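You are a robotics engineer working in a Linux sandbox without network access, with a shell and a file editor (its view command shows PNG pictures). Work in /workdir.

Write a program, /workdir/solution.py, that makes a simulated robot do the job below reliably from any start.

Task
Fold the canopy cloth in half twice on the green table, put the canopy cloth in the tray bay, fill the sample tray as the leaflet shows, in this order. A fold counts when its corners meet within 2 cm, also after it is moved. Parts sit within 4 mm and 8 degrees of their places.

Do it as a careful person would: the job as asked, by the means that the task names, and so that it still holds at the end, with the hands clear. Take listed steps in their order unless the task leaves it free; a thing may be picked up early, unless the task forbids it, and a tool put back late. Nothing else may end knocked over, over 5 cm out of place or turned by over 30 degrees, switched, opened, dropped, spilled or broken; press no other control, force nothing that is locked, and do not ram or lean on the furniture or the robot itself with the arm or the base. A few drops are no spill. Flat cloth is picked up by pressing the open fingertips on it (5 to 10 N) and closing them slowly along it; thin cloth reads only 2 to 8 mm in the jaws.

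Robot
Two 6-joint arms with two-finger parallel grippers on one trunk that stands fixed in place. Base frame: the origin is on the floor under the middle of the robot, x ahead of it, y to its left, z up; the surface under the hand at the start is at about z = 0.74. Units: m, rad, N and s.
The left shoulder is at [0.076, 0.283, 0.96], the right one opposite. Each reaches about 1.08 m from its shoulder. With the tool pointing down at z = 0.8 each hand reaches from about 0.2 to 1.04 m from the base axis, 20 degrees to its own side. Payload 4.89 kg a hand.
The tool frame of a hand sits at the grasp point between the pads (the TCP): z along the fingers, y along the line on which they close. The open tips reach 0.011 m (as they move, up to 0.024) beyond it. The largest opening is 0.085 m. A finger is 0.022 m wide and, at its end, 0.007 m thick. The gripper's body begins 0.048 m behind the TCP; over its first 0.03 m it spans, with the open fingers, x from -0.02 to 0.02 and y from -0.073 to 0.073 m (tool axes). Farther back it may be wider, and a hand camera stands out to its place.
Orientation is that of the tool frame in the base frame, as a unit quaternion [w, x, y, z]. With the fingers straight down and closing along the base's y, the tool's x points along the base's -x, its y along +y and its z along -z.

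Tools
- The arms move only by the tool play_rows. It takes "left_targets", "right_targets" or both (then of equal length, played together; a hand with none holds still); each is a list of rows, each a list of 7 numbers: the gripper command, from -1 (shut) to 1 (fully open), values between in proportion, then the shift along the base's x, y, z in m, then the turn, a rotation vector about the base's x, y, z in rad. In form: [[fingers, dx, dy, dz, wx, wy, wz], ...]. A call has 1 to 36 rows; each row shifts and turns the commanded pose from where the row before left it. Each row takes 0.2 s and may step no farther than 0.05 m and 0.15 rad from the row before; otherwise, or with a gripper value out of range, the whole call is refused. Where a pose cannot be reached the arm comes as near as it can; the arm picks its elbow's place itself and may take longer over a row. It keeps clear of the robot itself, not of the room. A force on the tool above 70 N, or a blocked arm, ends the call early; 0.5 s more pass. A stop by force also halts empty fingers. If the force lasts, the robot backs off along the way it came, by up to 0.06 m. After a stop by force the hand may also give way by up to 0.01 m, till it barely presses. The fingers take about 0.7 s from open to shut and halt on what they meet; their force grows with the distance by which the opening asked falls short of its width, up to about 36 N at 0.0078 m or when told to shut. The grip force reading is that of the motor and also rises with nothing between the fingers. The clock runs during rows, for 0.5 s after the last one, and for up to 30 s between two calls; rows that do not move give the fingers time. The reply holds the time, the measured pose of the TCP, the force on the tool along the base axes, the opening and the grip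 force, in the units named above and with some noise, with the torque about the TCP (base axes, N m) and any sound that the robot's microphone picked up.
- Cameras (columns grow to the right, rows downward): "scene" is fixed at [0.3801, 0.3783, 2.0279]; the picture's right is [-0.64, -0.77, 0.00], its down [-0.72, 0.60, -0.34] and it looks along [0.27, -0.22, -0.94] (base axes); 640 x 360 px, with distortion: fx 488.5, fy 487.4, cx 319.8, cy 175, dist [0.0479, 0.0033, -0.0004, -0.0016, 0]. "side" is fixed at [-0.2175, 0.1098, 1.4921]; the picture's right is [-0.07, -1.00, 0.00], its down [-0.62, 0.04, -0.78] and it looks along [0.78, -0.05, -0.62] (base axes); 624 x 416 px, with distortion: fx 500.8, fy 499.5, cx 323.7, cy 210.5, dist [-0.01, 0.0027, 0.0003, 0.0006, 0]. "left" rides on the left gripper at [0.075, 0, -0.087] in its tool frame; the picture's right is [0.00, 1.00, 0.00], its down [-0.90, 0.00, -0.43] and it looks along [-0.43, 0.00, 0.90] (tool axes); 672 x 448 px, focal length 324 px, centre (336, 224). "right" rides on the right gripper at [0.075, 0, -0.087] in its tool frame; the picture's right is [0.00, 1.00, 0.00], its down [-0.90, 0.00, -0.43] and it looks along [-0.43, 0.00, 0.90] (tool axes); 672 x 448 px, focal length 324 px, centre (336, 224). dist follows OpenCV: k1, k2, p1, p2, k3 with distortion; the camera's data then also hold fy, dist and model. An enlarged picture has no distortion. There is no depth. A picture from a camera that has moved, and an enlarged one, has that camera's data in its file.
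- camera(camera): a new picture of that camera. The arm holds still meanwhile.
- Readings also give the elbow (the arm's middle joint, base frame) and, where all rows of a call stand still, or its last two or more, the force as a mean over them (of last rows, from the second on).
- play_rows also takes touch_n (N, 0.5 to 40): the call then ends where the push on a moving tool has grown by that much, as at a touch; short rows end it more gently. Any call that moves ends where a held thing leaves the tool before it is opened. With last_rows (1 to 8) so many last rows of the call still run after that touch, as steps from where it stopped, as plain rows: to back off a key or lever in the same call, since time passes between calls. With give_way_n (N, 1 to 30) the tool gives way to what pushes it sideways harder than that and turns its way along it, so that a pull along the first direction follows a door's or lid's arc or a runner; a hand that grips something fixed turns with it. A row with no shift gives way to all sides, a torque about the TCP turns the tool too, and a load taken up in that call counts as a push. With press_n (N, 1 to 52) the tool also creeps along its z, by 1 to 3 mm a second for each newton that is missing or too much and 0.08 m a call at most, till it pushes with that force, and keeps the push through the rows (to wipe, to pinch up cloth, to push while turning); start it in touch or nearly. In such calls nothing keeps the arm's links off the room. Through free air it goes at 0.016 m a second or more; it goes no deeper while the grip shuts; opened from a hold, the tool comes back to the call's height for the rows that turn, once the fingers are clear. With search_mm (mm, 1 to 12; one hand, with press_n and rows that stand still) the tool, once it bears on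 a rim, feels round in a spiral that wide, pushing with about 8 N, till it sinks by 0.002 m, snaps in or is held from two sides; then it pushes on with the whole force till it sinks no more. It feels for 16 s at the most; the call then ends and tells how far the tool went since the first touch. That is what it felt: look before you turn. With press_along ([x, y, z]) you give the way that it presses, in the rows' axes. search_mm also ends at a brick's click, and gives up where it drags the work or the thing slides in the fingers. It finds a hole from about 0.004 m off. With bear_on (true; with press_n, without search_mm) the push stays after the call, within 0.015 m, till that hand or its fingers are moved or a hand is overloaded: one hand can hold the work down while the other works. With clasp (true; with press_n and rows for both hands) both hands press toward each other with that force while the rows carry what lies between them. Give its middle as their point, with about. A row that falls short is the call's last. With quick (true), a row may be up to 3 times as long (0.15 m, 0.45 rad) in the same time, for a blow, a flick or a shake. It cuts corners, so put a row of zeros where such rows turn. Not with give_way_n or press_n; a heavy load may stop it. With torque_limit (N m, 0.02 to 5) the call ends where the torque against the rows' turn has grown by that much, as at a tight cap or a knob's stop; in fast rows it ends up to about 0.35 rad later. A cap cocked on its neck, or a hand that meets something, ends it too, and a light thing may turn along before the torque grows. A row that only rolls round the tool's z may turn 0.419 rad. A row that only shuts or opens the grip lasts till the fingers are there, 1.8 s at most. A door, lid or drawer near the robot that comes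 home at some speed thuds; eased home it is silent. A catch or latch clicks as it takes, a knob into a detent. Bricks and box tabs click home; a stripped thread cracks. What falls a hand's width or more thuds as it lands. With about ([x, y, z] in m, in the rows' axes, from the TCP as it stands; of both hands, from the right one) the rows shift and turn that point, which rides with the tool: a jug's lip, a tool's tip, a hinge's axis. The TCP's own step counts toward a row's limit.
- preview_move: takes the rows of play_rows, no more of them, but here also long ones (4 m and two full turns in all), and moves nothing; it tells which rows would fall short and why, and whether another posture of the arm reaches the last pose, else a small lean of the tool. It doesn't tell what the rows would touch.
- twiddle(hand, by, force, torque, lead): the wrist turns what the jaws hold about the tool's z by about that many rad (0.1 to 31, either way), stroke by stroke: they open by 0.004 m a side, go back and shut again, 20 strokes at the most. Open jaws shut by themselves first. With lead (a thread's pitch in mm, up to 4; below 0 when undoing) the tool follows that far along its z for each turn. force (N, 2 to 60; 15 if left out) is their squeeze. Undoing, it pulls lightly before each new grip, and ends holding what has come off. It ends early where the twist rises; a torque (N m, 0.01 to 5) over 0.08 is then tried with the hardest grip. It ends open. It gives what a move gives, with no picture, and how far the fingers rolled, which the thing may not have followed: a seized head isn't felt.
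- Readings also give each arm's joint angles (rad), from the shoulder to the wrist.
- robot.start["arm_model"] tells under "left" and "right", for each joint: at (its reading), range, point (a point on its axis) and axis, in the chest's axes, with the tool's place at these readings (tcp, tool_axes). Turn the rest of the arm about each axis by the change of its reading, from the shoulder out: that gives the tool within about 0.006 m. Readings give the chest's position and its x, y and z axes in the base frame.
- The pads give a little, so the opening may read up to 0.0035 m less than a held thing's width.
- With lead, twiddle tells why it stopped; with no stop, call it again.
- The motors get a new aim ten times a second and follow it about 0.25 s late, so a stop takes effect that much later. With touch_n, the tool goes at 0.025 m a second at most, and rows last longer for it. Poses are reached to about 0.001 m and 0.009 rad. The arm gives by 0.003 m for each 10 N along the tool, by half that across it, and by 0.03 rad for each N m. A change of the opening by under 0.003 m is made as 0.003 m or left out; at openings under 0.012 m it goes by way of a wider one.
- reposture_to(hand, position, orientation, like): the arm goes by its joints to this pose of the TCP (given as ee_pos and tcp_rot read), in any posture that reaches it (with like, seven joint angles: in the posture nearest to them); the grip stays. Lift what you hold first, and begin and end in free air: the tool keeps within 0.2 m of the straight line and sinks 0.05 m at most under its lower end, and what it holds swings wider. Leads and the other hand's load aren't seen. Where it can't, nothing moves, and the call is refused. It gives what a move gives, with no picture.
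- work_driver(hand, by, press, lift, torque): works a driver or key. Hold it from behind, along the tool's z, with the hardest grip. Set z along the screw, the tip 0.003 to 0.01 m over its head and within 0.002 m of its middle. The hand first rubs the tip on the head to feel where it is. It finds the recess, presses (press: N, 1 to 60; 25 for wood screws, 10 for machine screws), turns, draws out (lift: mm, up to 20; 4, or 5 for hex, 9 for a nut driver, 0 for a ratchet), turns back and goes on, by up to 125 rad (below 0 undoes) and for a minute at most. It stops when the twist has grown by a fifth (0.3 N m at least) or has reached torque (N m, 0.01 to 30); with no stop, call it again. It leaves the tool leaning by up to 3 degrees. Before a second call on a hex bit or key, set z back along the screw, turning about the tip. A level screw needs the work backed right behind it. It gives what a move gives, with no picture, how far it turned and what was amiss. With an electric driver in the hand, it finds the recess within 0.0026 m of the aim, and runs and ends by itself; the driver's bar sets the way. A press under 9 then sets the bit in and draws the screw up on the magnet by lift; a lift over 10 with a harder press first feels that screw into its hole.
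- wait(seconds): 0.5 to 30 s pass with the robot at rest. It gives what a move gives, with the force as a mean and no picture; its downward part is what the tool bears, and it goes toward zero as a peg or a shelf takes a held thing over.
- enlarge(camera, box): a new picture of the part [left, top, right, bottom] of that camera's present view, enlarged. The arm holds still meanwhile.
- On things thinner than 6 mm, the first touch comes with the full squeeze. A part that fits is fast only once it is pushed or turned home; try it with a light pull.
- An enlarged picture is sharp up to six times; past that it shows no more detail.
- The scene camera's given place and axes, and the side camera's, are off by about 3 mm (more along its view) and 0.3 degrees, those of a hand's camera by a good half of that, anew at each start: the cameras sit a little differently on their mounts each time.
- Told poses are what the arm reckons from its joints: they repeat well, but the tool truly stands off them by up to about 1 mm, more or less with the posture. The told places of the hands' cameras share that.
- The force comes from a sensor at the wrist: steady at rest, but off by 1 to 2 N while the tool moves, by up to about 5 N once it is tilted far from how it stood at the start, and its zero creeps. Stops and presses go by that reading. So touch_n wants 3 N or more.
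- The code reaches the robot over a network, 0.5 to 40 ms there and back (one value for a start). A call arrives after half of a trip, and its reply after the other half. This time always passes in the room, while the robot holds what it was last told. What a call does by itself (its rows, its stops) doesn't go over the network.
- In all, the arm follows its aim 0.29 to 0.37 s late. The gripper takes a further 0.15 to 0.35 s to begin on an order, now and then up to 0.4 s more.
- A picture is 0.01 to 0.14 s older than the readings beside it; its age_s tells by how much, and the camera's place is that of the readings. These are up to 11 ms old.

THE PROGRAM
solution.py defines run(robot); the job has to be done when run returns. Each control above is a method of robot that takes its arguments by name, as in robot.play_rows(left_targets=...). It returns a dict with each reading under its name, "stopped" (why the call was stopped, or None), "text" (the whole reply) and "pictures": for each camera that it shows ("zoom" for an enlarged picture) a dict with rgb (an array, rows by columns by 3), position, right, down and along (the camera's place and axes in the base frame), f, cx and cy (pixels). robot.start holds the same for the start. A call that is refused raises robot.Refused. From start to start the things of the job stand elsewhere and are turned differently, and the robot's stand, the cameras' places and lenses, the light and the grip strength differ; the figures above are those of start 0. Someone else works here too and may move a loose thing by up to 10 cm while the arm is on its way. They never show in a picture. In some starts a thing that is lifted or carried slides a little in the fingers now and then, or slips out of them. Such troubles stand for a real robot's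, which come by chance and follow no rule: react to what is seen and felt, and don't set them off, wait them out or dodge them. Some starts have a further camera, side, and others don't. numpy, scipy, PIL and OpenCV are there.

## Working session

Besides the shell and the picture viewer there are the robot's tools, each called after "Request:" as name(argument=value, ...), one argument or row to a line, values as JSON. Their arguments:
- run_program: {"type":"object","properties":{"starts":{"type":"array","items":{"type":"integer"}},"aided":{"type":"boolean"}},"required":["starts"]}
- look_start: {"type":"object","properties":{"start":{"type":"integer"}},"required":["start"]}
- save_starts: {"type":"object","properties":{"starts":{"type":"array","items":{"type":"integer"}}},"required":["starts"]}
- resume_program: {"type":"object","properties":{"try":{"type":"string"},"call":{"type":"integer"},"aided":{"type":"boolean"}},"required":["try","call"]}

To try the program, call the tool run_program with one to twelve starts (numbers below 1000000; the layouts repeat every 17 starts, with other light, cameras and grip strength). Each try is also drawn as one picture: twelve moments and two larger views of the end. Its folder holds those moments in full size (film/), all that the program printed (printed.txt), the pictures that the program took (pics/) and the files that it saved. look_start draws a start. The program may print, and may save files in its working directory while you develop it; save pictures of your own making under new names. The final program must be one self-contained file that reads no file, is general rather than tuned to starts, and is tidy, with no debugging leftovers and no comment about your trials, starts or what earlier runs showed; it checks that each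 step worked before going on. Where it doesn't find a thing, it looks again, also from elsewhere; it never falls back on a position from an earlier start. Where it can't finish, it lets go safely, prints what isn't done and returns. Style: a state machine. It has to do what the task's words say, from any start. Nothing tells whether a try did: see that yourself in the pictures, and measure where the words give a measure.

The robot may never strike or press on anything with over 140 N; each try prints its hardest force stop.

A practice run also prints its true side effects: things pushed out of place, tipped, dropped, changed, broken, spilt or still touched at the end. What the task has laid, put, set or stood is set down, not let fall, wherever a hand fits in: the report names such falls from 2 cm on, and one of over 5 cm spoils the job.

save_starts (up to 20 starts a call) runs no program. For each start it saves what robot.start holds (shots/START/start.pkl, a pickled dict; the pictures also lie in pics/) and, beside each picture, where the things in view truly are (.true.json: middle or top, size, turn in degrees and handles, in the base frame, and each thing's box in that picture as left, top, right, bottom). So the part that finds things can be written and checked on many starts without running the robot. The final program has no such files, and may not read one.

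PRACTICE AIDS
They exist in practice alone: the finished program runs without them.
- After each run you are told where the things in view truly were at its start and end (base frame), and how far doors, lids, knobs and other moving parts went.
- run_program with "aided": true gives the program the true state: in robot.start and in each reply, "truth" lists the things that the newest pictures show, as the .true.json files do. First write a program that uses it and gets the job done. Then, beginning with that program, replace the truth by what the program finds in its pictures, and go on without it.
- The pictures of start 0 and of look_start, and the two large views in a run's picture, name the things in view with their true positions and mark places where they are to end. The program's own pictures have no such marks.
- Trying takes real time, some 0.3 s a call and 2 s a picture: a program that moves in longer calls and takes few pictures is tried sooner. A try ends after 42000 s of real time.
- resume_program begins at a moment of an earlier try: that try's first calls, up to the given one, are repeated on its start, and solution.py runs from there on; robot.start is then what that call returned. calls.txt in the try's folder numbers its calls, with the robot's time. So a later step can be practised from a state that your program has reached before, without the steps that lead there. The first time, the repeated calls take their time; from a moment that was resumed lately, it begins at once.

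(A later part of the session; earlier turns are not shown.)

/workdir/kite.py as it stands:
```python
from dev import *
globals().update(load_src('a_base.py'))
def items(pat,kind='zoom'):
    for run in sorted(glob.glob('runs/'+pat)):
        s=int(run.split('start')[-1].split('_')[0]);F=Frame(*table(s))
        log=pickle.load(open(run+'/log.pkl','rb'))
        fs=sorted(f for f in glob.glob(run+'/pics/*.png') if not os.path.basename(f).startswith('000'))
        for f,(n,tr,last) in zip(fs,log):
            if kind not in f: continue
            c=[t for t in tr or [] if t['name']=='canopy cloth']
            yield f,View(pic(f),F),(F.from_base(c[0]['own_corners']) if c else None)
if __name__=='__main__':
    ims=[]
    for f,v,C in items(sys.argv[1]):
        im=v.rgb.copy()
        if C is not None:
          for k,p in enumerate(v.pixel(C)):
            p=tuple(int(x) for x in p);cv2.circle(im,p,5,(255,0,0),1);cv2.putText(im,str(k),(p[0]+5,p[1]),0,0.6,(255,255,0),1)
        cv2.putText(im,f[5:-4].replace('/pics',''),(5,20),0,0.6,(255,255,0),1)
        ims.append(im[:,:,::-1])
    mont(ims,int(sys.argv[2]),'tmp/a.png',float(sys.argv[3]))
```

```bash
cd /workdir && cat src/d_cloth.py
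```

```text
# ---------------------------------------------------------------- handling the cloth

PINCH = 0.036
DOWN = [0.0, 0.0, -1.0]


class Grip:
    """A hand's pose on the cloth, which finger stays still (+1, -1 or 0 for neither) and its yaw for laying."""

    def __init__(self, pose, steady=0.0, lay_yaw=None):
        self.pose, self.steady, self.lay_yaw = pose, steady, lay_yaw


class ClothHands:
    """The ways in which the hands take, move and lay the cloth."""

    def __init__(self, rig, tray):
        self.rig, self.tray = rig, tray

    def right_edge(self):
        """How far toward the tray the cloth is laid."""
        return min(self.tray.place([-TRAY[0] / 2, y])[0] for y in (-TRAY[1] / 2, TRAY[1] / 2)) - 0.03

    def level(self, hand, xy, yaw, opening=PINCH, least=0.0, z=0.0):
        """The pose with both fingertips down at xy, leaning only about the line of the jaws, or None."""
        rig = self.rig
        way = toward(yaw) * np.sign(np.cos(yaw - rig.bearing(hand, at(xy, 0))))
        pose = rig.tipped(hand, at(xy, z + 0.004), yaw, least * way, way, opening, most=0.85 - least)
        if pose is None:
            return None
        lean = norm(pose.lean)
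        pose = pose.moved(at(way * min(lean, 0.3) * 0.012, 0.009 * np.sin(lean) - 0.004))
        return pose if rig.room(hand, pose, opening) > 0.002 else None

    def hover(self, hand, pose, height):
        """The pose over the given one, leaning more if the reach asks for it."""
        tip = pose.p + finger_length(0.0) * pose.axes[:, 2] + height * UP
        return self.rig.tipped(hand, tip, pose.yaw, pose.lean) or pose.backed(height)

    def touch_down(self, poses):
        """Lowers each hand from just over its pose till it touches."""
        for hand, pose in poses.items():
            self.rig.go(hand, pose.moved(-0.008 * UP), touch_n=4)

    def work_jaws(self, grips, start, end, force):
        """Shuts or opens the fingers slowly while they press on the cloth."""
        rig = self.rig
        openings = [start, *np.linspace(start, end, 7), end, end]
        for hand, grip in grips.items():
            steady = grip.steady * left_of(toward(rig.pose(hand).yaw))
            rig.play({hand: [rig.row(hand, at(steady * (before - after) / 2, 0), jaws=after)
                             for before, after in zip(openings, openings[1:])]}, press_n=force, press_along=DOWN)
            rig.jaws[hand] = end

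    def approach(self, grips, opening=PINCH):
        self.rig.move({hand: [self.hover(hand, grip.pose, 0.14)] for hand, grip in grips.items()},
                      jaws={hand: opening for hand in grips})

    def pinch(self, grips, force=7):
        """Pinches the cloth up from over it and lifts it a little; gives the grips that hold it."""
        rig = self.rig
        rig.move({hand: [grip.pose.moved(0.04 * UP), grip.pose.moved(0.014 * UP)] for hand, grip in grips.items()})
        self.touch_down({hand: grip.pose for hand, grip in grips.items()})
        self.work_jaws(grips, PINCH, 0.0, force)
        rig.move({hand: [rig.pose(hand).moved(0.02 * UP)] for hand in grips}, speed=0.1)
        return self.holding(grips)

    def holding(self, grips):
        return {hand: grip for hand, grip in grips.items() if self.rig.width(hand) > 0.0006}

    def unpinch(self, grips):
        """Sets the pinched cloth down and smooths the pinch out again."""
        for hand in grips:
            self.touch_down({hand: self.rig.pose(hand).moved(-self.rig.tip(hand)[2] * UP)})
        self.work_jaws(grips, 0.0, PINCH + 0.01, 4)

    def leave(self, hands):
        rig = self.rig
        if any(rig.jaws[hand] < 0.018 for hand in hands):
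            rig.set_jaws({hand: max(rig.jaws[hand], PINCH) for hand in hands})
        rig.move({hand: [self.hover(hand, rig.pose(hand), height) for height in (0.03, 0.12)] for hand in hands})

    def slide(self, hand, sheet, opening, track):
        """Presses the open fingertips on the cloth's middle and takes it along a track of (xy, turn), if it can."""
        rig = self.rig
        track = [(sheet.middle, 0.0)] + track
        yaws = rig.bearing(hand, at(track[-1][0], 0)) - track[-1][1] / 2 + np.radians(np.arange(-75, 76, 15))

        def footing(k):
            soles = sheet.middle + np.outer([-1, 1], left_of(toward(yaws[k]))) * (opening / 2 + 0.003)
            return min(sheet.grid.read(sheet.depth, soles).min(), 0.025) - 0.001 * abs(k - 5)

        for k in sorted(range(len(yaws)), key=footing, reverse=True):
            poses = [self.level(hand, xy, yaws[k] + turn, opening) for xy, turn in track]
            if all(poses):
                break
        else:
            return False
        rig.go(hand, self.hover(hand, poses[0], 0.1), poses[0].moved(0.03 * UP), jaws=opening)
        rig.go(hand, poses[0].moved(-0.008 * UP), touch_n=3)
        lift = (rig.pose(hand).p - poses[0].p)[2]
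        rig.go(hand, *[pose.moved(lift * UP) for pose in poses[1:]], speed=0.07, turn=0.6, press_n=3, press_along=DOWN)
        rig.go(hand, self.hover(hand, rig.pose(hand), 0.1))
        return True

    def smooth(self, corner, edges):
        """One fingertip holds the cloth down while the other strokes it out to its corner, if it can."""
        rig = self.rig
        first, last = 0.014, 0.066
        strokes = [(corner, -unit(edges[0] + edges[1]))] + [(corner + 0.009 * a, -b) for a, b in (edges, edges[::-1])]
        options = []
        for rank, (end, way) in zip((0.0, 0.5, 0.5), strokes):
            start = end - (last + 0.003) * way
            for hand in HANDS:
                for yaw in (heading(way) - np.pi / 2, heading(way) + np.pi / 2):
                    ends = [self.level(hand, start + way * opening / 2, yaw, opening) for opening in (first, last)]
                    if all(ends):
                        lean = max(norm(pose.lean) for pose in ends)
                        cost = rank + lean + 0.1 * abs(rig.posture(hand, ends[0])[1]) + 0.3 * (hand == "right")
                        options.append((cost, hand, self.level(hand, start + way * first / 2, yaw, first, lean) or ends[0], way))
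        if not options:
            return False
        _, hand, pose, way = min(options, key=lambda option: option[0])
        pose = Pose(pose.p, pose.yaw, pose.lean + 0.02 * way)
        rig.make_way(hand, self.hover(hand, pose, 0.1), first)
        rig.go(hand, pose.moved(0.03 * UP), pose.moved(0.012 * UP))
        self.touch_down({hand: pose})
        openings = [first, *np.linspace(first, last, 11), last, last]
        rig.play({hand: [rig.row(hand, at(way * (after - before) / 2, 0)
                                 + pose.axes[:, 2] * (finger_length(before) - finger_length(after)), jaws=after)
                         for before, after in zip(openings, openings[1:])]}, press_n=4, press_along=DOWN)
        rig.jaws[hand] = last
        rig.go(hand, self.hover(hand, rig.pose(hand), 0.1))
        return True


class Spreader(ClothHands):
    """Opens the cloth out: both hands take the two likeliest corners, draw it taut and lay it."""

    FAR_EDGE = -0.03

    def __init__(self, rig, tray):
        super().__init__(rig, tray)
        self.known = []
        self.taken = []
        self.laid = False
        self.slid = None
        self.slides = 0

    def advance(self, sheet):
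        """One step toward a flat cloth; gives the place where the cloth then lies."""
        self._recall(sheet)
        pairs = self._pairs(sheet)
        for merit, a, b in pairs:
            if merit < pairs[0][0] - (0.15, 0.5, 9.0)[min(self.slides, 2)]:
                break
            grips = self._grips(sheet, a, b)
            if grips:
                return self._take(grips, dict(zip(HANDS, (a, b))))
        if pairs and self.slides < 2 and self._arrange(sheet, *pairs[0][1:]):
            return self.rig.tip("left")[:2]
        for tip in sorted(sheet.tips(), key=lambda t: -self._worth(t) - 3 * norm(t.xy - sheet.middle)):
            grip = self._grip("left", sheet, tip, 0.0)
            if grip:
                return self._take({"left": grip}, {"left": tip})
        return None

    def _recall(self, sheet):
        """Brings what is known of the corners up to date: what trails behind a lay is nearly always one."""
        if self.slid:
            follow = self.slid[0].carried_to(sheet, self.slid[1])
            self.known = [(follow(xy), value) for xy, value in self.known]
            self.taken = [follow(xy) for xy in self.taken]
        if self.laid:
            free = [tip.xy for tip in sheet.tips() if all(norm(tip.xy - xy) > 0.09 for xy in self.taken)]
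            if free:
                tail = max(free, key=lambda xy: min(norm(xy - held) for held in self.taken))
                depth = self.FAR_EDGE - tail[1]
                self.known += [(xy, 0.85 if xy is tail else 0.3 + 0.45 * ((self.FAR_EDGE - xy[1]) / depth) ** 4)
                               for xy in free if xy is tail or xy[1] < self.FAR_EDGE - 0.6 * depth]
        self.slid, self.laid = None, False

    def _worth(self, tip):
        """How likely the tip is one of the cloth's own corners."""
        near = [(norm(xy - tip.xy), value) for xy, value in self.known if norm(xy - tip.xy) < 0.045]
        prior = min(near)[1] if near else np.interp(tip.angle, [0.9, 1.7, 2.3], [0.4, 0.15, 0.0])
        return float(max(prior, np.interp(tip.likeness, [0.4, 0.8], [0, 1]))) + 0.15 * tip.likeness

    def _pairs(self, sheet):
        """(merit, left tip, right tip), the best first."""
        found = []
        tips = sheet.tips()
        for a in tips:
            for b in tips:
                line = b.xy - a.xy
                if norm(line) < 0.13 or unit(left_of(line)) @ (sheet.middle - a.xy) > 0.015:
                    continue
                merit = self._worth(a) + self._worth(b) + 3 * min(norm(line), 0.26) - 0.06 * abs(heading(line))
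                merit -= 0.7 * (norm(line) > 0.305)
                if self.taken and all(min(norm(tip.xy - xy) for xy in self.taken) < 0.05 for tip in (a, b)):
                    merit -= 0.1 if sheet.area > 0.8 * SIDE ** 2 else 0.9
                found.append((merit, a, b))
        return sorted(found, key=lambda pair: -pair[0])

    def _lay_spot(self, hand, yaw):
        across = abs(np.cos(yaw)) > 0.5
        x = self.right_edge() - (0.013 if across else 0.045) - (0.22 if hand == "left" else 0.0)
        return np.array([x, self.FAR_EDGE - (0.032 if across else 0.012)])

    def _lay_yaws(self, hand):
        poses = [self.level(hand, self._lay_spot(hand, yaw), yaw) for yaw in np.arange(4) * np.pi / 2]
        least = min((norm(pose.lean) for pose in poses if pose), default=0.0)
        return [pose.yaw for pose in poses if pose and norm(pose.lean) < least + 0.15]

    def _grip(self, hand, sheet, tip, slant):
        """The pinch nearest to the tip that has both fingertips on the cloth, or None."""
        spots = Grid(tip.xy - 0.06, tip.xy + 0.06, 0.002).points()[..., :2].reshape(-1, 2)
        turn = slant + wrap(heading(tip.inward) - heading([-OUTWARD[hand], -1.0]) - slant)
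        options = []
        for lay_yaw in self._lay_yaws(hand):
            for skew in np.radians([0, -15, 15, -30, 30, -45, 45]):
                yaw = lay_yaw + turn + skew
                soles = turned([(u, side * (PINCH / 2 + v)) for u in (-0.006, 0.006) for v in (0.0015, 0.0055)
                                for side in (-1, 1)], yaw)
                good = spots[sheet.grid.read(sheet.depth, spots[:, None] + soles).min(1) >= 0.0035]
                roll = wrap(lay_yaw - self.rig.bearing(hand, at(self._lay_spot(hand, lay_yaw), 0))) + turn + skew
                if len(good) and abs(roll) < Rig.ROLL:
                    xy = good[np.linalg.norm(good - tip.xy, axis=1).argmin()]
                    cost = norm(xy - tip.xy) + 0.02 * abs(skew) * tip.likeness + 0.002 * abs(roll)
                    options.append((cost, xy, yaw, lay_yaw))
        for _, xy, yaw, lay_yaw in sorted(options, key=lambda option: option[0]):
            pose = self.level(hand, xy, yaw)
            if pose and xy[1] > FRONT + 0.02:
                return Grip(pose, np.sign((xy - tip.xy) @ left_of(toward(yaw))), lay_yaw)
        return None

    def _grips(self, sheet, a, b):
        slant = heading(b.xy - a.xy)
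        if abs(slant) > 1.1:
            return None
        grips = {hand: self._grip(hand, sheet, tip, slant) for hand, tip in zip(HANDS, (a, b))}
        return grips if all(grips.values()) else None

    def _arrange(self, sheet, a, b):
        """Slides the cloth so that these tips lie where the hands can take them."""
        outline, edge = sheet.outline[::5] - sheet.middle, self.right_edge()

        def excess(turn):
            return turned(outline, turn)[:, 0].max() - turned(b.xy - sheet.middle, turn)[0]

        square = -heading(b.xy - a.xy)
        turn = min(square - np.radians([0, 15, 30]), key=lambda t: excess(t) + 0.03 * abs(t - square))
        ends = turned([a.xy - sheet.middle, b.xy - sheet.middle], turn)
        goal = np.array([edge - min(max(excess(turn) - 0.02, 0), 0.02) - ends[1, 0],
                         min(self.FAR_EDGE - ends[:, 1].max(), -0.1)])
        track = []
        for share in np.linspace(0, 1, 9)[1:]:
            xy = sheet.middle + min(2 * share, 1) * (goal - sheet.middle)
            if share < 1:
                xy -= np.maximum(xy + turned(outline, share * turn).max(0) - [edge + 0.02, 0.07], 0)
            track.append((xy, share * (turn + np.clip(0.3 * turn, -0.4, 0.4) * sheet.area / SIDE ** 2)))
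        if not self.slide("left", sheet, 0.075, track):
            return False
        self.slid, self.slides = (sheet, turn), self.slides + 1
        return True

    def _take(self, grips, tips):
        """Lifts the cloth by these tips, draws it taut and lays it out behind them."""
        rig = self.rig
        values = {hand: min(self._worth(tip), 1.0) for hand, tip in tips.items()}
        self.approach(grips)
        held = self.pinch(grips)
        span = max(norm(rig.tip("left") - rig.tip("right")) - 0.01, 0.13)
        rig.move({hand: [self.hover(hand, rig.pose(hand), 0.14)] for hand in grips})

        def along(way, **options):
            def pose(hand, dy, z):
                x, y = self._lay_spot("right", grips.get("right", grips["left"]).lay_yaw)[0], self._lay_spot(hand, grips[hand].lay_yaw)[1]
                if hand == "left":
                    x -= span if "right" in grips and len(held) > 1 else 0.17 + 0.3 * -dy
                return rig.tipped(hand, [x, y + dy, z], grips[hand].lay_yaw) or rig.pose(hand)
            if held and not rig.move({hand: [pose(hand, *point) for point in way] for hand in grips}, **options):
                rig.move({hand: [pose(hand, *way[-1])] for hand in grips}, **options)
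            return self.holding(held)

        held = along([(-0.12, 0.32), (-0.22, 0.32)])
        if len(held) > 1:
            rig.go("left", rig.pose("left").moved([span - 0.38, 0, 0]), touch_n=4)
            span, held = rig.tip("right")[0] - rig.tip("left")[0] - 0.001, self.holding(held)
        short = float(np.interp(span, [0.26, 0.32], [0.0, 0.06])) if len(held) > 1 else 0.0
        if len(held) > 1 and min(values.values()) > 0.5 and span < 0.275:
            way = [(-0.34, 0.31), (-0.335, 0.13), (-0.28, 0.06), (-0.15, 0.04)]
        else:
            way = [(-0.26, 0.29 - short), (-0.21, 0.22 - short), (-0.06 - short, 0.06)]
        held = along(way + [(0.006 - short, 0.03), (-short, 0.018)], speed=0.14)
        self.unpinch(held)
        self.slides, self.laid = 0, bool(held)
        spots = {hand: rig.tip(hand)[:2] + [0.018 * OUTWARD[hand], 0.012] for hand in held}
        self.known = [(xy, 0.9 * values[hand]) for hand, xy in spots.items()]
        self.taken = list(spots.values()) or [tip.xy for tip in tips.values()]
        self.leave(grips)
        return np.array([self.right_edge() - 0.14, -0.16])


class Folder(ClothHands):
    """Folds the cloth by lifting it at its middle line and laying it down on one side, and stows it."""

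    OVERHANG = 0.028

    def _lay_poses(self, hand, x, yaw):
        """The hand's way along -y, tipping the ridge over as far as reach and room allow, or None."""
        rig = self.rig
        way = [(-0.08, 0.17, 0.2), (-0.1, 0.135, 0.3), (-0.22, 0.03, 0.7), (-0.27, 0.008, 0.8), (-0.3, 0.04, 0.8)]
        for most in np.arange(0.8, 0.05, -0.05):
            poses = [rig.tipped(hand, [x, y, z], yaw, (0.0, min(lean, most)), most=0.55) for y, z, lean in way]
            if all(pose and rig.room(hand, pose, 0.025) > 0.002 for pose in poses):
                return poses
        return None

    def _fold(self, sheet, grips, places, force, least):
        """Lifts the cloth and lays it along -y, each hand at its (x, yaw); False if it was not lifted."""
        rig = self.rig
        paths = {hand: self._lay_poses(hand, *place) for hand, place in places.items()}
        if not all(paths.values()):
            return False
        self.approach(grips)
        if not sheet.unmoved(rig.view("left")):
            return False
        self.pinch(grips, force)
        if any(rig.width(hand) < least for hand in grips):
            self.unpinch(grips)
            self.leave(grips)
            return False
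        rig.move({hand: [self.hover(hand, rig.pose(hand), 0.155), path[0]] for hand, path in paths.items()}, speed=0.12)
        rig.move({hand: path[1:-1] for hand, path in paths.items()}, speed=0.09)
        rig.set_jaws({hand: 0.025 for hand in grips})
        rig.move({hand: [path[-1], self.hover(hand, path[-1], 0.1)] for hand, path in paths.items()}, speed=0.12)
        return True

    def first_grips(self, sheet):
        """Pinches just inside the middles of the left and right edges, or None."""
        corners = sheet.corners()
        middles = {"left": (corners[3] + corners[0]) / 2, "right": (corners[1] + corners[2]) / 2}
        line = unit(middles["right"] - middles["left"])
        grips = {}
        for hand, xy in middles.items():
            options = [(self.level(hand, xy - 0.016 * OUTWARD[hand] * line, heading(line) + yaw), yaw) for yaw in (0.0, np.pi)]
            options = [Grip(pose, 0.0, yaw) for pose, yaw in options if pose]
            if not options or abs(heading(line)) > 0.5:
                return None
            grips[hand] = min(options, key=lambda grip: abs(self.rig.posture(hand, grip.pose)[1]))
        return grips

    def fold_once(self, sheet):
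        grips = self.first_grips(sheet)
        right = self.right_edge() - 0.016
        xs = {"left": right - sheet.sides()[[0, 2]].mean() + 0.035, "right": right}
        return self._fold(sheet, grips, {hand: (xs[hand], grips[hand].lay_yaw) for hand in HANDS}, 7, 0.0006)

    def fold_again(self, sheet, force):
        corners = sheet.corners()
        along = unit(corners[1] + corners[2] - corners[0] - corners[3])
        spot = corners.mean(0) + 0.008 * left_of(along)
        x = self.right_edge() - 0.13
        lay_yaw = min((0.0, np.pi), key=lambda yaw: abs(wrap(yaw - self.rig.bearing("left", at([x, -0.2], 0)))))
        pose = self.level("left", spot, heading(along) + np.pi / 2)
        return bool(pose) and self._fold(sheet, {"left": Grip(pose)}, {"left": (x, lay_yaw)}, force, 0.003)

    def carrier(self):
        """The hand that reaches the bay with the least stretch."""
        return min(HANDS, key=lambda hand: self.rig.posture(hand, Pose(self.tray.place(BAY, 0.1), 0.0, (0.0, 0.5)))[0])

    def overhang(self, sheet):
        """How far the packet's near edge stands out over the table's front."""
        return FRONT - sheet.corners()[:2, 1].mean()

    def to_edge(self, sheet, half_turn):
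        """Slides the packet till it stands out over the table's front, square to it."""
        corners = sheet.corners()
        slant = heading(corners[1] + corners[2] - corners[0] - corners[3])
        turn = np.pi * half_turn - slant
        goal = np.array([self.right_edge() - 0.1, FRONT - self.OVERHANG + sheet.sides()[[1, 3]].mean() / 2])
        aside = np.array([goal[0] - 0.01, min(sheet.middle[1], -0.2)]) if half_turn else sheet.middle
        track = [(sheet.middle + share * (aside - sheet.middle), share * turn) for share in np.linspace(0, 1, 7)[1:]]
        return self.slide("left", sheet, 0.07, track + [(goal + sheet.middle - corners.mean(0), turn)])

    def _stow_poses(self, hand, x, grasp, depth):
        """The poses for taking the packet at the table's front and for laying it, as flat as there is room for."""
        rig, near = self.rig, BAY[1] - depth / 2 + grasp
        taking = [(-0.05, 0.14, 0.8), (-0.09, 0.06, 1.1), (-0.06, 0.004, 1.35), (-0.004, 0.004, 1.35),
                  (0.01, 0.05, 1.1), (0.08, 0.19, 0.5)]
        for last in np.arange(1.0, 0.45, -0.05):
            laying = [(0.105, 0.19, 0.5), (0.1, 0.15 - grasp, 0.5), (0.035, 0.055, (0.5 + last) / 2), (0.0, 0.02, last),
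                      (-0.025, 0.04, last), (-0.035, 0.12, 0.3)]
            for yaw in (np.pi, 0.0):
                turn = self.tray.frame.yaw
                take = [rig.tipped(hand, [x, FRONT + y, z], yaw, (0.0, lean), most=0.01) for y, z, lean in taking]
                lay = [rig.tipped(hand, self.tray.place([BAY[0], near + y], z), yaw + turn, turned([0.0, lean], turn))
                       for y, z, lean in laying]
                if all(take + lay) and min(rig.room(hand, pose, 0.018, ["tray"]) for pose in lay) > 0.008:
                    return take, lay
        return None, None

    def stow(self, sheet):
        """Takes the packet by the edge that stands out and lays it in the bay; False if it was not lifted."""
        rig, hand = self.rig, self.carrier()
        take, lay = self._stow_poses(hand, sheet.corners()[:2, 0].mean(), self.overhang(sheet) - 0.004,
                                     sheet.sides()[[1, 3]].mean())
        if take is None:
            return False
        rig.make_way(hand, take[0], 0.045)
        if not sheet.unmoved(rig.view(hand)):
            return False
        rig.go(hand, *take[1:3])
        rig.go(hand, take[3], speed=0.05)
        rig.play({hand: [rig.row(hand, jaws=opening) for opening in (0.03, 0.015, 0.0, 0.0)]})
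        rig.jaws[hand] = 0.0
        if rig.width(hand) < 0.002:
            rig.set_jaws({hand: 0.045})
            rig.go(hand, *take[2::-1])
            return False
        if rig.go(hand, *take[4:], lay[0], speed=0.12) and rig.go(hand, *lay[1:4], speed=0.06):
            rig.set_jaws({hand: 0.018})
            rig.go(hand, *lay[4:], speed=0.12)
        else:
            self.leave([hand])
        return True

    def pat(self, spot):
        """Presses the packet in the bay flat at one place."""
        rig, hand = self.rig, self.carrier()
        pose = rig.tipped(hand, at(spot, FLOOR + 0.004), self.tray.frame.yaw + np.pi / 2)
        rig.go(hand, self.hover(hand, pose, 0.06), pose.moved(0.02 * UP), jaws=0.0)
        rig.go(hand, pose.moved(-0.004 * UP), touch_n=5)
        rig.go(hand, self.hover(hand, pose, 0.06))
```

```bash
cd /workdir && cat src/g_job.py src/dbg.py snaps.py; cat fake2.py; ls runs
```

```text
# ---------------------------------------------------------------- the job

class Job:
    """The state machine: each state does one step, checks it and returns the next state."""

    OVERVIEW = (121, 0, 551, 287)

    def __init__(self, robot):
        self.rig = Rig(robot)
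        self.tray = Tray()
        self.spreader = Spreader(self.rig, self.tray)
        self.folder = Folder(self.rig, self.tray)
        self.sheet = None
        self.cloth_place = np.array([-0.06, -0.13])
        self.smoothed = False
        self.tries = collections.Counter()
        self.undone = []

    def run(self):
        state = self.find_work_place
        while state:
            state = state()

    def spent(self, step, most):
        """Counts a try at this step; True once there have been too many."""
        self.tries[step] += 1
        return self.tries[step] > most

    def give_up(self, reason):
        self.undone.append(reason)
        return self.finish

    # -- the work place

    def find_work_place(self):
        rig = self.rig
        views = [View(rig.robot.start["pictures"]["scene"], rig.frame)]
        frame = find_table(views)
        if frame is None:
            rig.move({hand: [rig.pose(hand).moved(0.15 * UP)] for hand in HANDS})
            frame = find_table([rig.view(camera) for camera in rig.robot.start["pictures"]])
        if frame is None:
            self.undone.append("the green table was not found")
            return None
        rig.frame = frame
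        rig.blocks["table"] = Block((0, 0), TABLE, 0.0)
        rig.blocks["parts"] = Block((0.475, 0.0), (0.26, 0.66), 0.08)
        rig.move({hand: [rig.pose(hand).moved(max(0.32 - rig.pose(hand).p[2], 0) * UP)] for hand in HANDS})
        return self.find_tray

    def find_tray(self):
        rig = self.rig
        for target in ((0.1, -0.08), (0.25, -0.12), (-0.1, -0.1)):
            rig.make_way("left", rig.facing("left", at(target, 0), 0.62, np.pi / 2), JAW_MAX)
            error = table_error(rig.view("left"))
            if error:
                rig.frame = Frame(rig.frame.to_base(error.origin), rig.frame.yaw + error.yaw)
            view = rig.view("left")
            rig.blocks.update(find_leaflet(view))
            if self.tray.search(view):
                return self.calibrate
        return self.give_up("the sample tray was not found")

    def calibrate(self):
        """Finds how each hand's camera sits on its mount, from pictures of the sockets from several sides."""
        rig = self.rig
        for hand in HANDS:
            target, views = self.tray.place([0.0, -0.085], PLATE), []
            for turn, distance in ((-1.2, 0.42), (-1.2, 0.24), (0.0, 0.24), (1.2, 0.24)):
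                rig.make_way(hand, rig.facing(hand, target, distance, rig.bearing(hand, target) + turn), JAW_MAX)
                views.append(rig.view(hand))
            rig.mounts[hand] = self.tray.calibrate(views)
        rig.blocks["tray"] = self.tray.block()
        return self.inspect_flat

    # -- the cloth

    def see_cloth(self, distance=0.6, hand="left"):
        """Looks at the cloth from over it, from elsewhere if need be; False if it is not found."""
        rig = self.rig
        places = [self.cloth_place, (-0.05, -0.15), (0.2, -0.1), (-0.3, -0.1)]
        for _ in range(6):
            if not places:
                break
            place = places.pop(0)
            rig.make_way(hand, rig.facing(hand, at(place, 0), distance, np.pi / 2), JAW_MAX)
            self.sheet = Sheet(rig.view(hand, self.OVERVIEW), place, 0.28, self.tray)
            if self.sheet.found:
                self.cloth_place = self.sheet.middle
                if self.sheet.whole or norm(self.sheet.middle - place) < 0.01 and distance >= 0.6:
                    return True
                places.insert(0, self.sheet.middle)
            distance = 0.6
        return self.sheet.found

    def inspect_flat(self):
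        if not self.see_cloth():
            return self.give_up("the cloth was not found")
        if self.sheet.area < 0.84 * SIDE ** 2:
            return self.spread
        if self.sheet.flaws().max() > 0.009 and not self.smoothed:
            return self.smooth
        allowed = 0.009 + 0.002 * self.tries["near miss"]
        if self.sheet.flaws().max() <= allowed and self.folder.first_grips(self.sheet):
            return self.fold_once
        self.tries["near miss"] += self.spreader.slides == 0
        return self.spread

    def spread(self):
        self.smoothed = False
        place = None if self.spent("spread", 16) else self.spreader.advance(self.sheet)
        if place is None:
            return self.give_up("the cloth could not be spread out")
        self.smoothed = self.spreader.slides > 0
        self.cloth_place = place
        return self.inspect_flat

    def smooth(self):
        corners, flaws = self.sheet.corners(), self.sheet.flaws()
        for k in np.nonzero(flaws > 0.009)[0]:
            self.spreader.smooth(corners[k], [unit(corners[j % 4] - corners[k]) for j in (k + 1, k - 1)])
        self.smoothed = True
        return self.inspect_flat

    def fold_once(self):
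        if self.spent("fold", 6):
            return self.give_up("the cloth could not be folded")
        self.smoothed = False
        if not self.folder.fold_once(self.sheet):
            return self.inspect_flat
        self.cloth_place = np.array([self.folder.right_edge() - 0.14, -0.21])
        return self.fold_again

    def fold_again(self):
        for force in (9, 10, 12):
            if not self.see_cloth(0.45) or self.sheet.area > 0.6 * SIDE ** 2:
                break
            if self.folder.fold_again(self.sheet, force):
                self.cloth_place = np.array([self.folder.right_edge() - 0.13, -0.21])
                return self.bring_to_edge
        return self.inspect_flat

    def bring_to_edge(self):
        if not self.see_cloth(0.35) or self.sheet.area > 0.35 * SIDE ** 2 or not self.folder.to_edge(self.sheet, True):
            return self.inspect_flat
        self.cloth_place = self.rig.tip("left")[:2]
        return self.stow

    def stow(self):
        if self.spent("stow", 6) or not self.see_cloth(0.35):
            return self.give_up("the cloth could not be put in the bay")
        if abs(self.folder.overhang(self.sheet) - Folder.OVERHANG) > 0.008:
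            self.folder.to_edge(self.sheet, False)
            self.cloth_place = self.rig.tip("left")[:2]
            return self.stow
        if not self.folder.stow(self.sheet):
            return self.stow
        self.cloth_place = self.tray.place(BAY)[:2]
        return self.inspect_bay

    def inspect_bay(self):
        hand = self.folder.carrier()
        self.see_cloth(0.35, hand)
        corners = self.sheet.corners()
        for spot in np.linspace(corners[0], corners[1], 3):
            self.folder.pat(spot + 0.016 * np.sign(np.round(corners.mean(0) - spot, 1)))
        self.see_cloth(0.35, hand)
        return self.finish

    def finish(self):
        rig = self.rig
        rig.move({hand: [rig.rest(hand)] for hand in HANDS})
        for reason in self.undone:
            print("Not done:", reason)


def run(robot):
    Job(robot).run()

import pickle, os, traceback
np.set_printoptions(precision=3, suppress=True, linewidth=200)
def start_no():
    try: return int(os.getcwd().split('start')[-1].split('_')[0].split('/')[0])
    except ValueError: return 0
PlainRig = Rig
class Rig(PlainRig):
    def __init__(s, robot):
        PlainRig.__init__(s, robot); s.T = {}; s.n = 0; s.log = []; s.notes = open('notes.txt', 'w')
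        for t in robot.start.get('truth') or []: s.T[t['name']] = t
        for h in HANDS: s.jaws[h] = s.width(h)
    def note(s, *a):
        print(s.n, round(s.last['time']), *a, file=s.notes, flush=True)
    def view(s, camera, box=None):
        v = PlainRig.view(s, camera, box)
        d = dict(v.__dict__); d['rgb'] = cv2.imencode('.png', v.rgb)[1]; d['free'] = cv2.imencode('.png', v.free)[1]
        T = {k: {a: (s.frame.from_base(b) if a in ('centre', 'top', 'own_corners') else b) for a, b in t.items()} for k, t in s.T.items()}
        pickle.dump((d, T, s.frame.yaw, {h: (s.pose(h).p, s.pose(h).yaw, s.pose(h).lean, s.width(h)) for h in HANDS}), open('view_%03d_%s.pkl' % (s.n, camera), 'wb'))
        return v
    def call(s, c, **k):
        r = PlainRig.call(s, c, **k); s.n += 1
        for t in r.get('truth') or []: s.T[t['name']] = t
        if c == 'play_rows':
            s.note(' '.join('%s %s F%s w%.1f' % (h[0], (s.tip(h) * 1000).round(), s.force(h).round(), s.width(h) * 1000) for h in HANDS if h + '_targets' in k), [x for x in k if 'targets' not in x])
            for l in r['text'].split('\n'):
                if not l.startswith(('time', 'left_', 'right_', 'chest', 'left joints', 'right joints')) and 'as much as was asked' not in l: s.note('  !', l[:200])
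        return r
    def corners(s):
        return s.frame.from_base(s.T['canopy cloth']['own_corners']) if 'canopy cloth' in s.T else None
    def cloth(s):
        if 'canopy cloth' not in s.T: return ''
        c = s.T['canopy cloth']; C = s.corners(); D = np.sort(np.linalg.norm(C[:, None] - C, axis=-1)[np.triu_indices(4, 1)])
        return '%s top%d pairs%s' % ((C * 1000).round().astype(int).tolist(), (c['top_z'] - .74) * 1000, (D[[0, 1, 5]] * 1000).round().astype(int).tolist())
    def snap(s, sh, tag):
        s.note('SNAP', tag, s.cloth(), *(('area%.2f' % (sh.area / SIDE ** 2), 'sides', (sh.sides() * 1000).round(), 'flaws', (sh.flaws() * 1000).round()) if sh.found else ()))
        pickle.dump((sh.__dict__ | {'grid': sh.grid.__dict__, 'stripes': sh.stripes.astype(np.float16), 'depth': None}, s.corners()), open('snap_%03d_%s.pkl' % (s.n, tag), 'wb'))
class DJob(Job):
    def see_cloth(s, *a):
        ok = Job.see_cloth(s, *a); s.rig.snap(s.sheet, s.before[:9] + '-' + s.now[:9])
        if ok: s.hist.append('%.2f' % (s.sheet.area / SIDE ** 2) + ('/%d' % (s.sheet.flaws().max() * 1000) if s.sheet.area > .84 * SIDE ** 2 else ''))
        if s.now not in ('inspect_flat',) and s.rig.cloth(): s.hist.append(s.rig.cloth().split('pairs')[1].replace(' ', ''))
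        return ok
    def run(s, state=None, stop=()):
        state = state or s.find_work_place; s.hist = []; s.now = ''
        try:
            while state and state.__name__ not in stop:
                s.before, s.now = s.now, state.__name__; s.rig.note('STATE', s.now, s.rig.mounts if s.before == 'calibrate' else '')
                if s.now not in ('inspect_flat', 'find_work_place', 'find_tray', 'calibrate', 'spread'): s.hist.append(s.now)
                state = state()
                if s.now == 'spread': s.hist.append('s' if s.spreader.slides else 'P%d' % len(s.spreader.known))
        except Exception: print(traceback.format_exc()[-900:])
        print(' '.join(s.hist))
def run(robot):
    DJob(robot).run()
from vis import *
def load(f):
    d,C=pickle.load(open(f,'rb'));sh=Sheet.__new__(Sheet);sh.__dict__=d;g=Grid.__new__(Grid);g.__dict__=d['grid'];sh.grid=g;sh.stripes=sh.stripes.astype(np.float32)
    return sh,C
if __name__=='__main__':
    os.system('rm -f tmp/a.png')
    cols=int(sys.argv[3]);ims=[]
    for run in sorted(glob.glob('runs/'+sys.argv[1])):
        fs=sorted(f for t in sys.argv[2].split(',') for f in glob.glob(run+'/snap_*'+t+'*.pkl'))
        if len(sys.argv)>5: fs=eval('fs['+sys.argv[5]+']')
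        for f in fs:
            sh,C=load(f);im=draw(sh,C,run.split('start')[-1]+' '+f.split('snap_')[-1][:-4]);ims.append(cv2.resize(im,(500,500)))
        while len(ims)%cols and len(sys.argv)<=6: ims.append(np.zeros((500,500,3),np.uint8))
    mont(ims,cols,'tmp/a.png',float(sys.argv[4]))
# dry run with a rendered flat scene: python3 fake2.py START...
from fake import *
g={};exec(compile(open('/workdir/solution.py').read(),'solution.py','exec'),g)
os.chdir('/workdir/tmp')
for n in map(int,sys.argv[1:]):
    F=g['Frame'](*table(n));TF=g['Frame']([.225,-.118,0],0);box=[None]
    def render(d):
        v=g['View'](d,F);u=np.stack(np.meshgrid(np.arange(672),np.arange(448)),-1);ins=g['inside'];P=v.ground(u);im=np.zeros((448,672,3),np.uint8)+70
        im[ins(P,(1.2,.68))]=(110,150,105);im[ins(P,(.42,.3),(.11,.26))]=220
        Q=TF.from_base(v.ground(u,.018));im[ins(Q,(.212,.37))]=(60,63,72);im[ins(Q,(.2,.182),(0,-.0875))]=130
        for c,r in g['SOCKETS']: im[np.linalg.norm(Q[...,:2]-c,axis=-1)<r]=50
        now=getattr(J,'now','')
        c,sz={'fold_again':((-.05,-.21),(.28,.14)),'bring_to_edge':((-.04,-.21),(.14,.14)),'stow':((-.01,-.297),(.14,.14)),'inspect_bay':((.225,-.026),(.14,.14))}.get(now,((-.05,-.17),(.28,.28) if J.tries['spread']>1 else (.2,.26)))
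        m=ins(P,sz,c)
        if sz[0]==.28 and sz[1]==.28 and not J.smoothed and now=='inspect_flat': m&=np.abs(P[...,:2]-c).sum(-1)<.255
        im[m]=(35,50,120);return cv2.GaussianBlur(im,(0,0),.7)
    fk=Fake(n,render);fk.st['left_width']=fk.st['right_width']=.085
    old=fk.play_rows
    def pr(**k):
        r=old(**k)
        for h in ('left','right'):
            fk.st[h+'_width']=r[h+'_width']=max(r[h+'_width'],.004)
            if h+'_targets' in k:
                J.rig.last=r;p=J.rig.pose(h)
                if J.rig.frame.yaw and not J.rig.reaches(h,p): print('   unreachable',J.now,h,p.p,J.rig.posture(h,p)[:2])
        return r
    fk.play_rows=pr
    J=g['DJob'](fk);J.rig.T={};print('start',n);J.run();print(round(fk.st['time']),'s',J.rig.n,'calls',{k:(b.centre-b.half).round(2).tolist() for k,b in J.rig.blocks.items() if k in('leaflet 0','tray')})
002_start0
002_start4
003_start4
004_start4
005_start13
005_start14
005_start4
006_start13
007_start0
007_start1
007_start16
007_start2
007_start5
007_start6
008_start13
009_start13
010_start13
011_start13
012_start13
013_start13
014_start13
015_start13
016_start13
017_start0
017_start16
017_start2
017_start4
017_start5
017_start6
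018_start4
019_start4
021_start17
021_start18
021_start19
021_start22
021_start23
021_start28
```

```bash
cd /workdir && cat vis.py | head -40; for s in 17 18 19 22 23 28; do echo $s; cat runs/021_start$s/printed.txt | cut -c1-700; done; python3 snaps.py '021_start28' _ 6 0.52 ':18' x
```

```text
from kite import *
G=load_src('a_base.py','b_scene.py','c_sheet.py');globals().update(G)
def draw(sh,C=None,label=''):
    im=sh.rgb[...,::-1].copy();g=sh.grid
    P=lambda p:tuple(int(round(x)) for x in g.cell(p))
    T=[]
    if sh.found:
        cv2.polylines(im,[g.cell(sh.outline).round().astype(np.int32)],True,(255,255,255),1)
        T=sh.tips()
        for t in T:
            for e in t.edges: cv2.line(im,P(t.xy),P(t.xy+0.025*e),(0,255,255),1)
    if C is not None:
        for p in C: cv2.circle(im,P(p),4,(0,0,255),-1)
    im=im[::-1].copy()
    for t in T:
        x,y=P(t.xy-0.015*t.inward);cv2.putText(im,'%d'%(t.likeness*100),(x-10,im.shape[0]-y+5),0,0.6,(0,0,0) if t.likeness<.5 else (0,0,255),2)
    cv2.putText(im,label+' %.2f'%(sh.area/.28**2),(5,18),0,0.6,(255,255,0),2)
    return im
if __name__=='__main__':
    ims=[]
    for f,v,C in items(sys.argv[1]):
        sh=Sheet(v,C.mean(0),0.22);ims.append(draw(sh,C,f[9:-9].replace('/pics','')))
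    mont(ims,int(sys.argv[2]),'tmp/a.png',float(sys.argv[3]))
17
Not done: the cloth could not be spread out
0.32 P2 0.47 P2 0.51 s 0.45 P2 0.36 s 0.38 P2 0.75 s 0.69 P2 0.90/34 smooth 0.91/29 s 0.70 P2 0.81 P2 0.77 s 0.68 P2 0.64 P2 0.42 s 0.41 P2 0.77 P2 finish
18
Not done: the cloth could not be spread out
0.37 P2 0.65 s 0.61 P1 0.42 P2 0.54 s 0.49 P2 0.87/29 smooth 0.90/29 s 0.64 P2 0.96/16 smooth 1.01/4 fold_once fold_again 0.53 [13,29,296] 0.49 [8,27,283] 0.51 [7,26,288] 0.51 s 0.52 P2 0.53 s 0.53 P1 0.39 s 0.39 P0 0.39 P2 0.43 s 0.41 s finish
19
Not done: the cloth could not be spread out
0.22 P2 0.51 s 0.47 P2 0.81 s 0.66 P2 0.92/22 smooth 0.93/20 s 0.77 P1 0.33 s 0.36 P2 0.34 s 0.32 P2 0.49 s 0.49 P2 0.48 s 0.48 P2 0.47 s 0.47 s finish
22
Not done: the cloth could not be spread out
0.24 s 0.26 P2 0.62 P2 0.35 s 0.35 s 0.37 P2 0.44 s 0.43 P2 0.64 s 0.59 P2 0.92/25 smooth 0.85/45 s 0.65 P2 0.93/23 smooth 0.95/14 s 0.67 P2 0.89/29 smooth 0.88/32 P2 0.84/38 smooth 0.79 s 0.65 s finish
23
0.29 P1 0.26 s 0.27 P2 0.47 P2 0.41 s 0.39 P2 0.84 s 0.71 P2 0.98/15 smooth 0.91/27 s 0.70 P2 0.98/16 smooth 0.97/10 fold_once fold_again 0.49 [11,16,286] 0.48 [12,16,268] 0.47 [12,22,255] bring_to_edge 0.33 [41,119,197] stow 0.34 [43,114,203] stow 0.32 [40,115,211] stow 0.31 [44,113,218] stow 0.30 [44,112,221] stow 0.30 [45,111,222] inspect_bay 0.27 [18,35,83] 0.29 [19,37,89] finish
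28
Not done: the cloth could not be spread out
0.28 s 0.33 P2 0.75 s 0.59 P2 0.98/18 smooth 0.99/11 P2 0.98/13 smooth 0.99/12 s 0.64 P2 0.97/11 smooth 0.93/20 s 0.74 s 0.71 P2 0.98/11 smooth 0.98/11 fold_once fold_again 0.49 [7,7,279] 0.47 [5,6,260] 0.45 [4,6,246] 0.45 P2 0.49 P2 0.39 s 0.40 P2 0.38 P2 0.33 s 0.33 s finish
```

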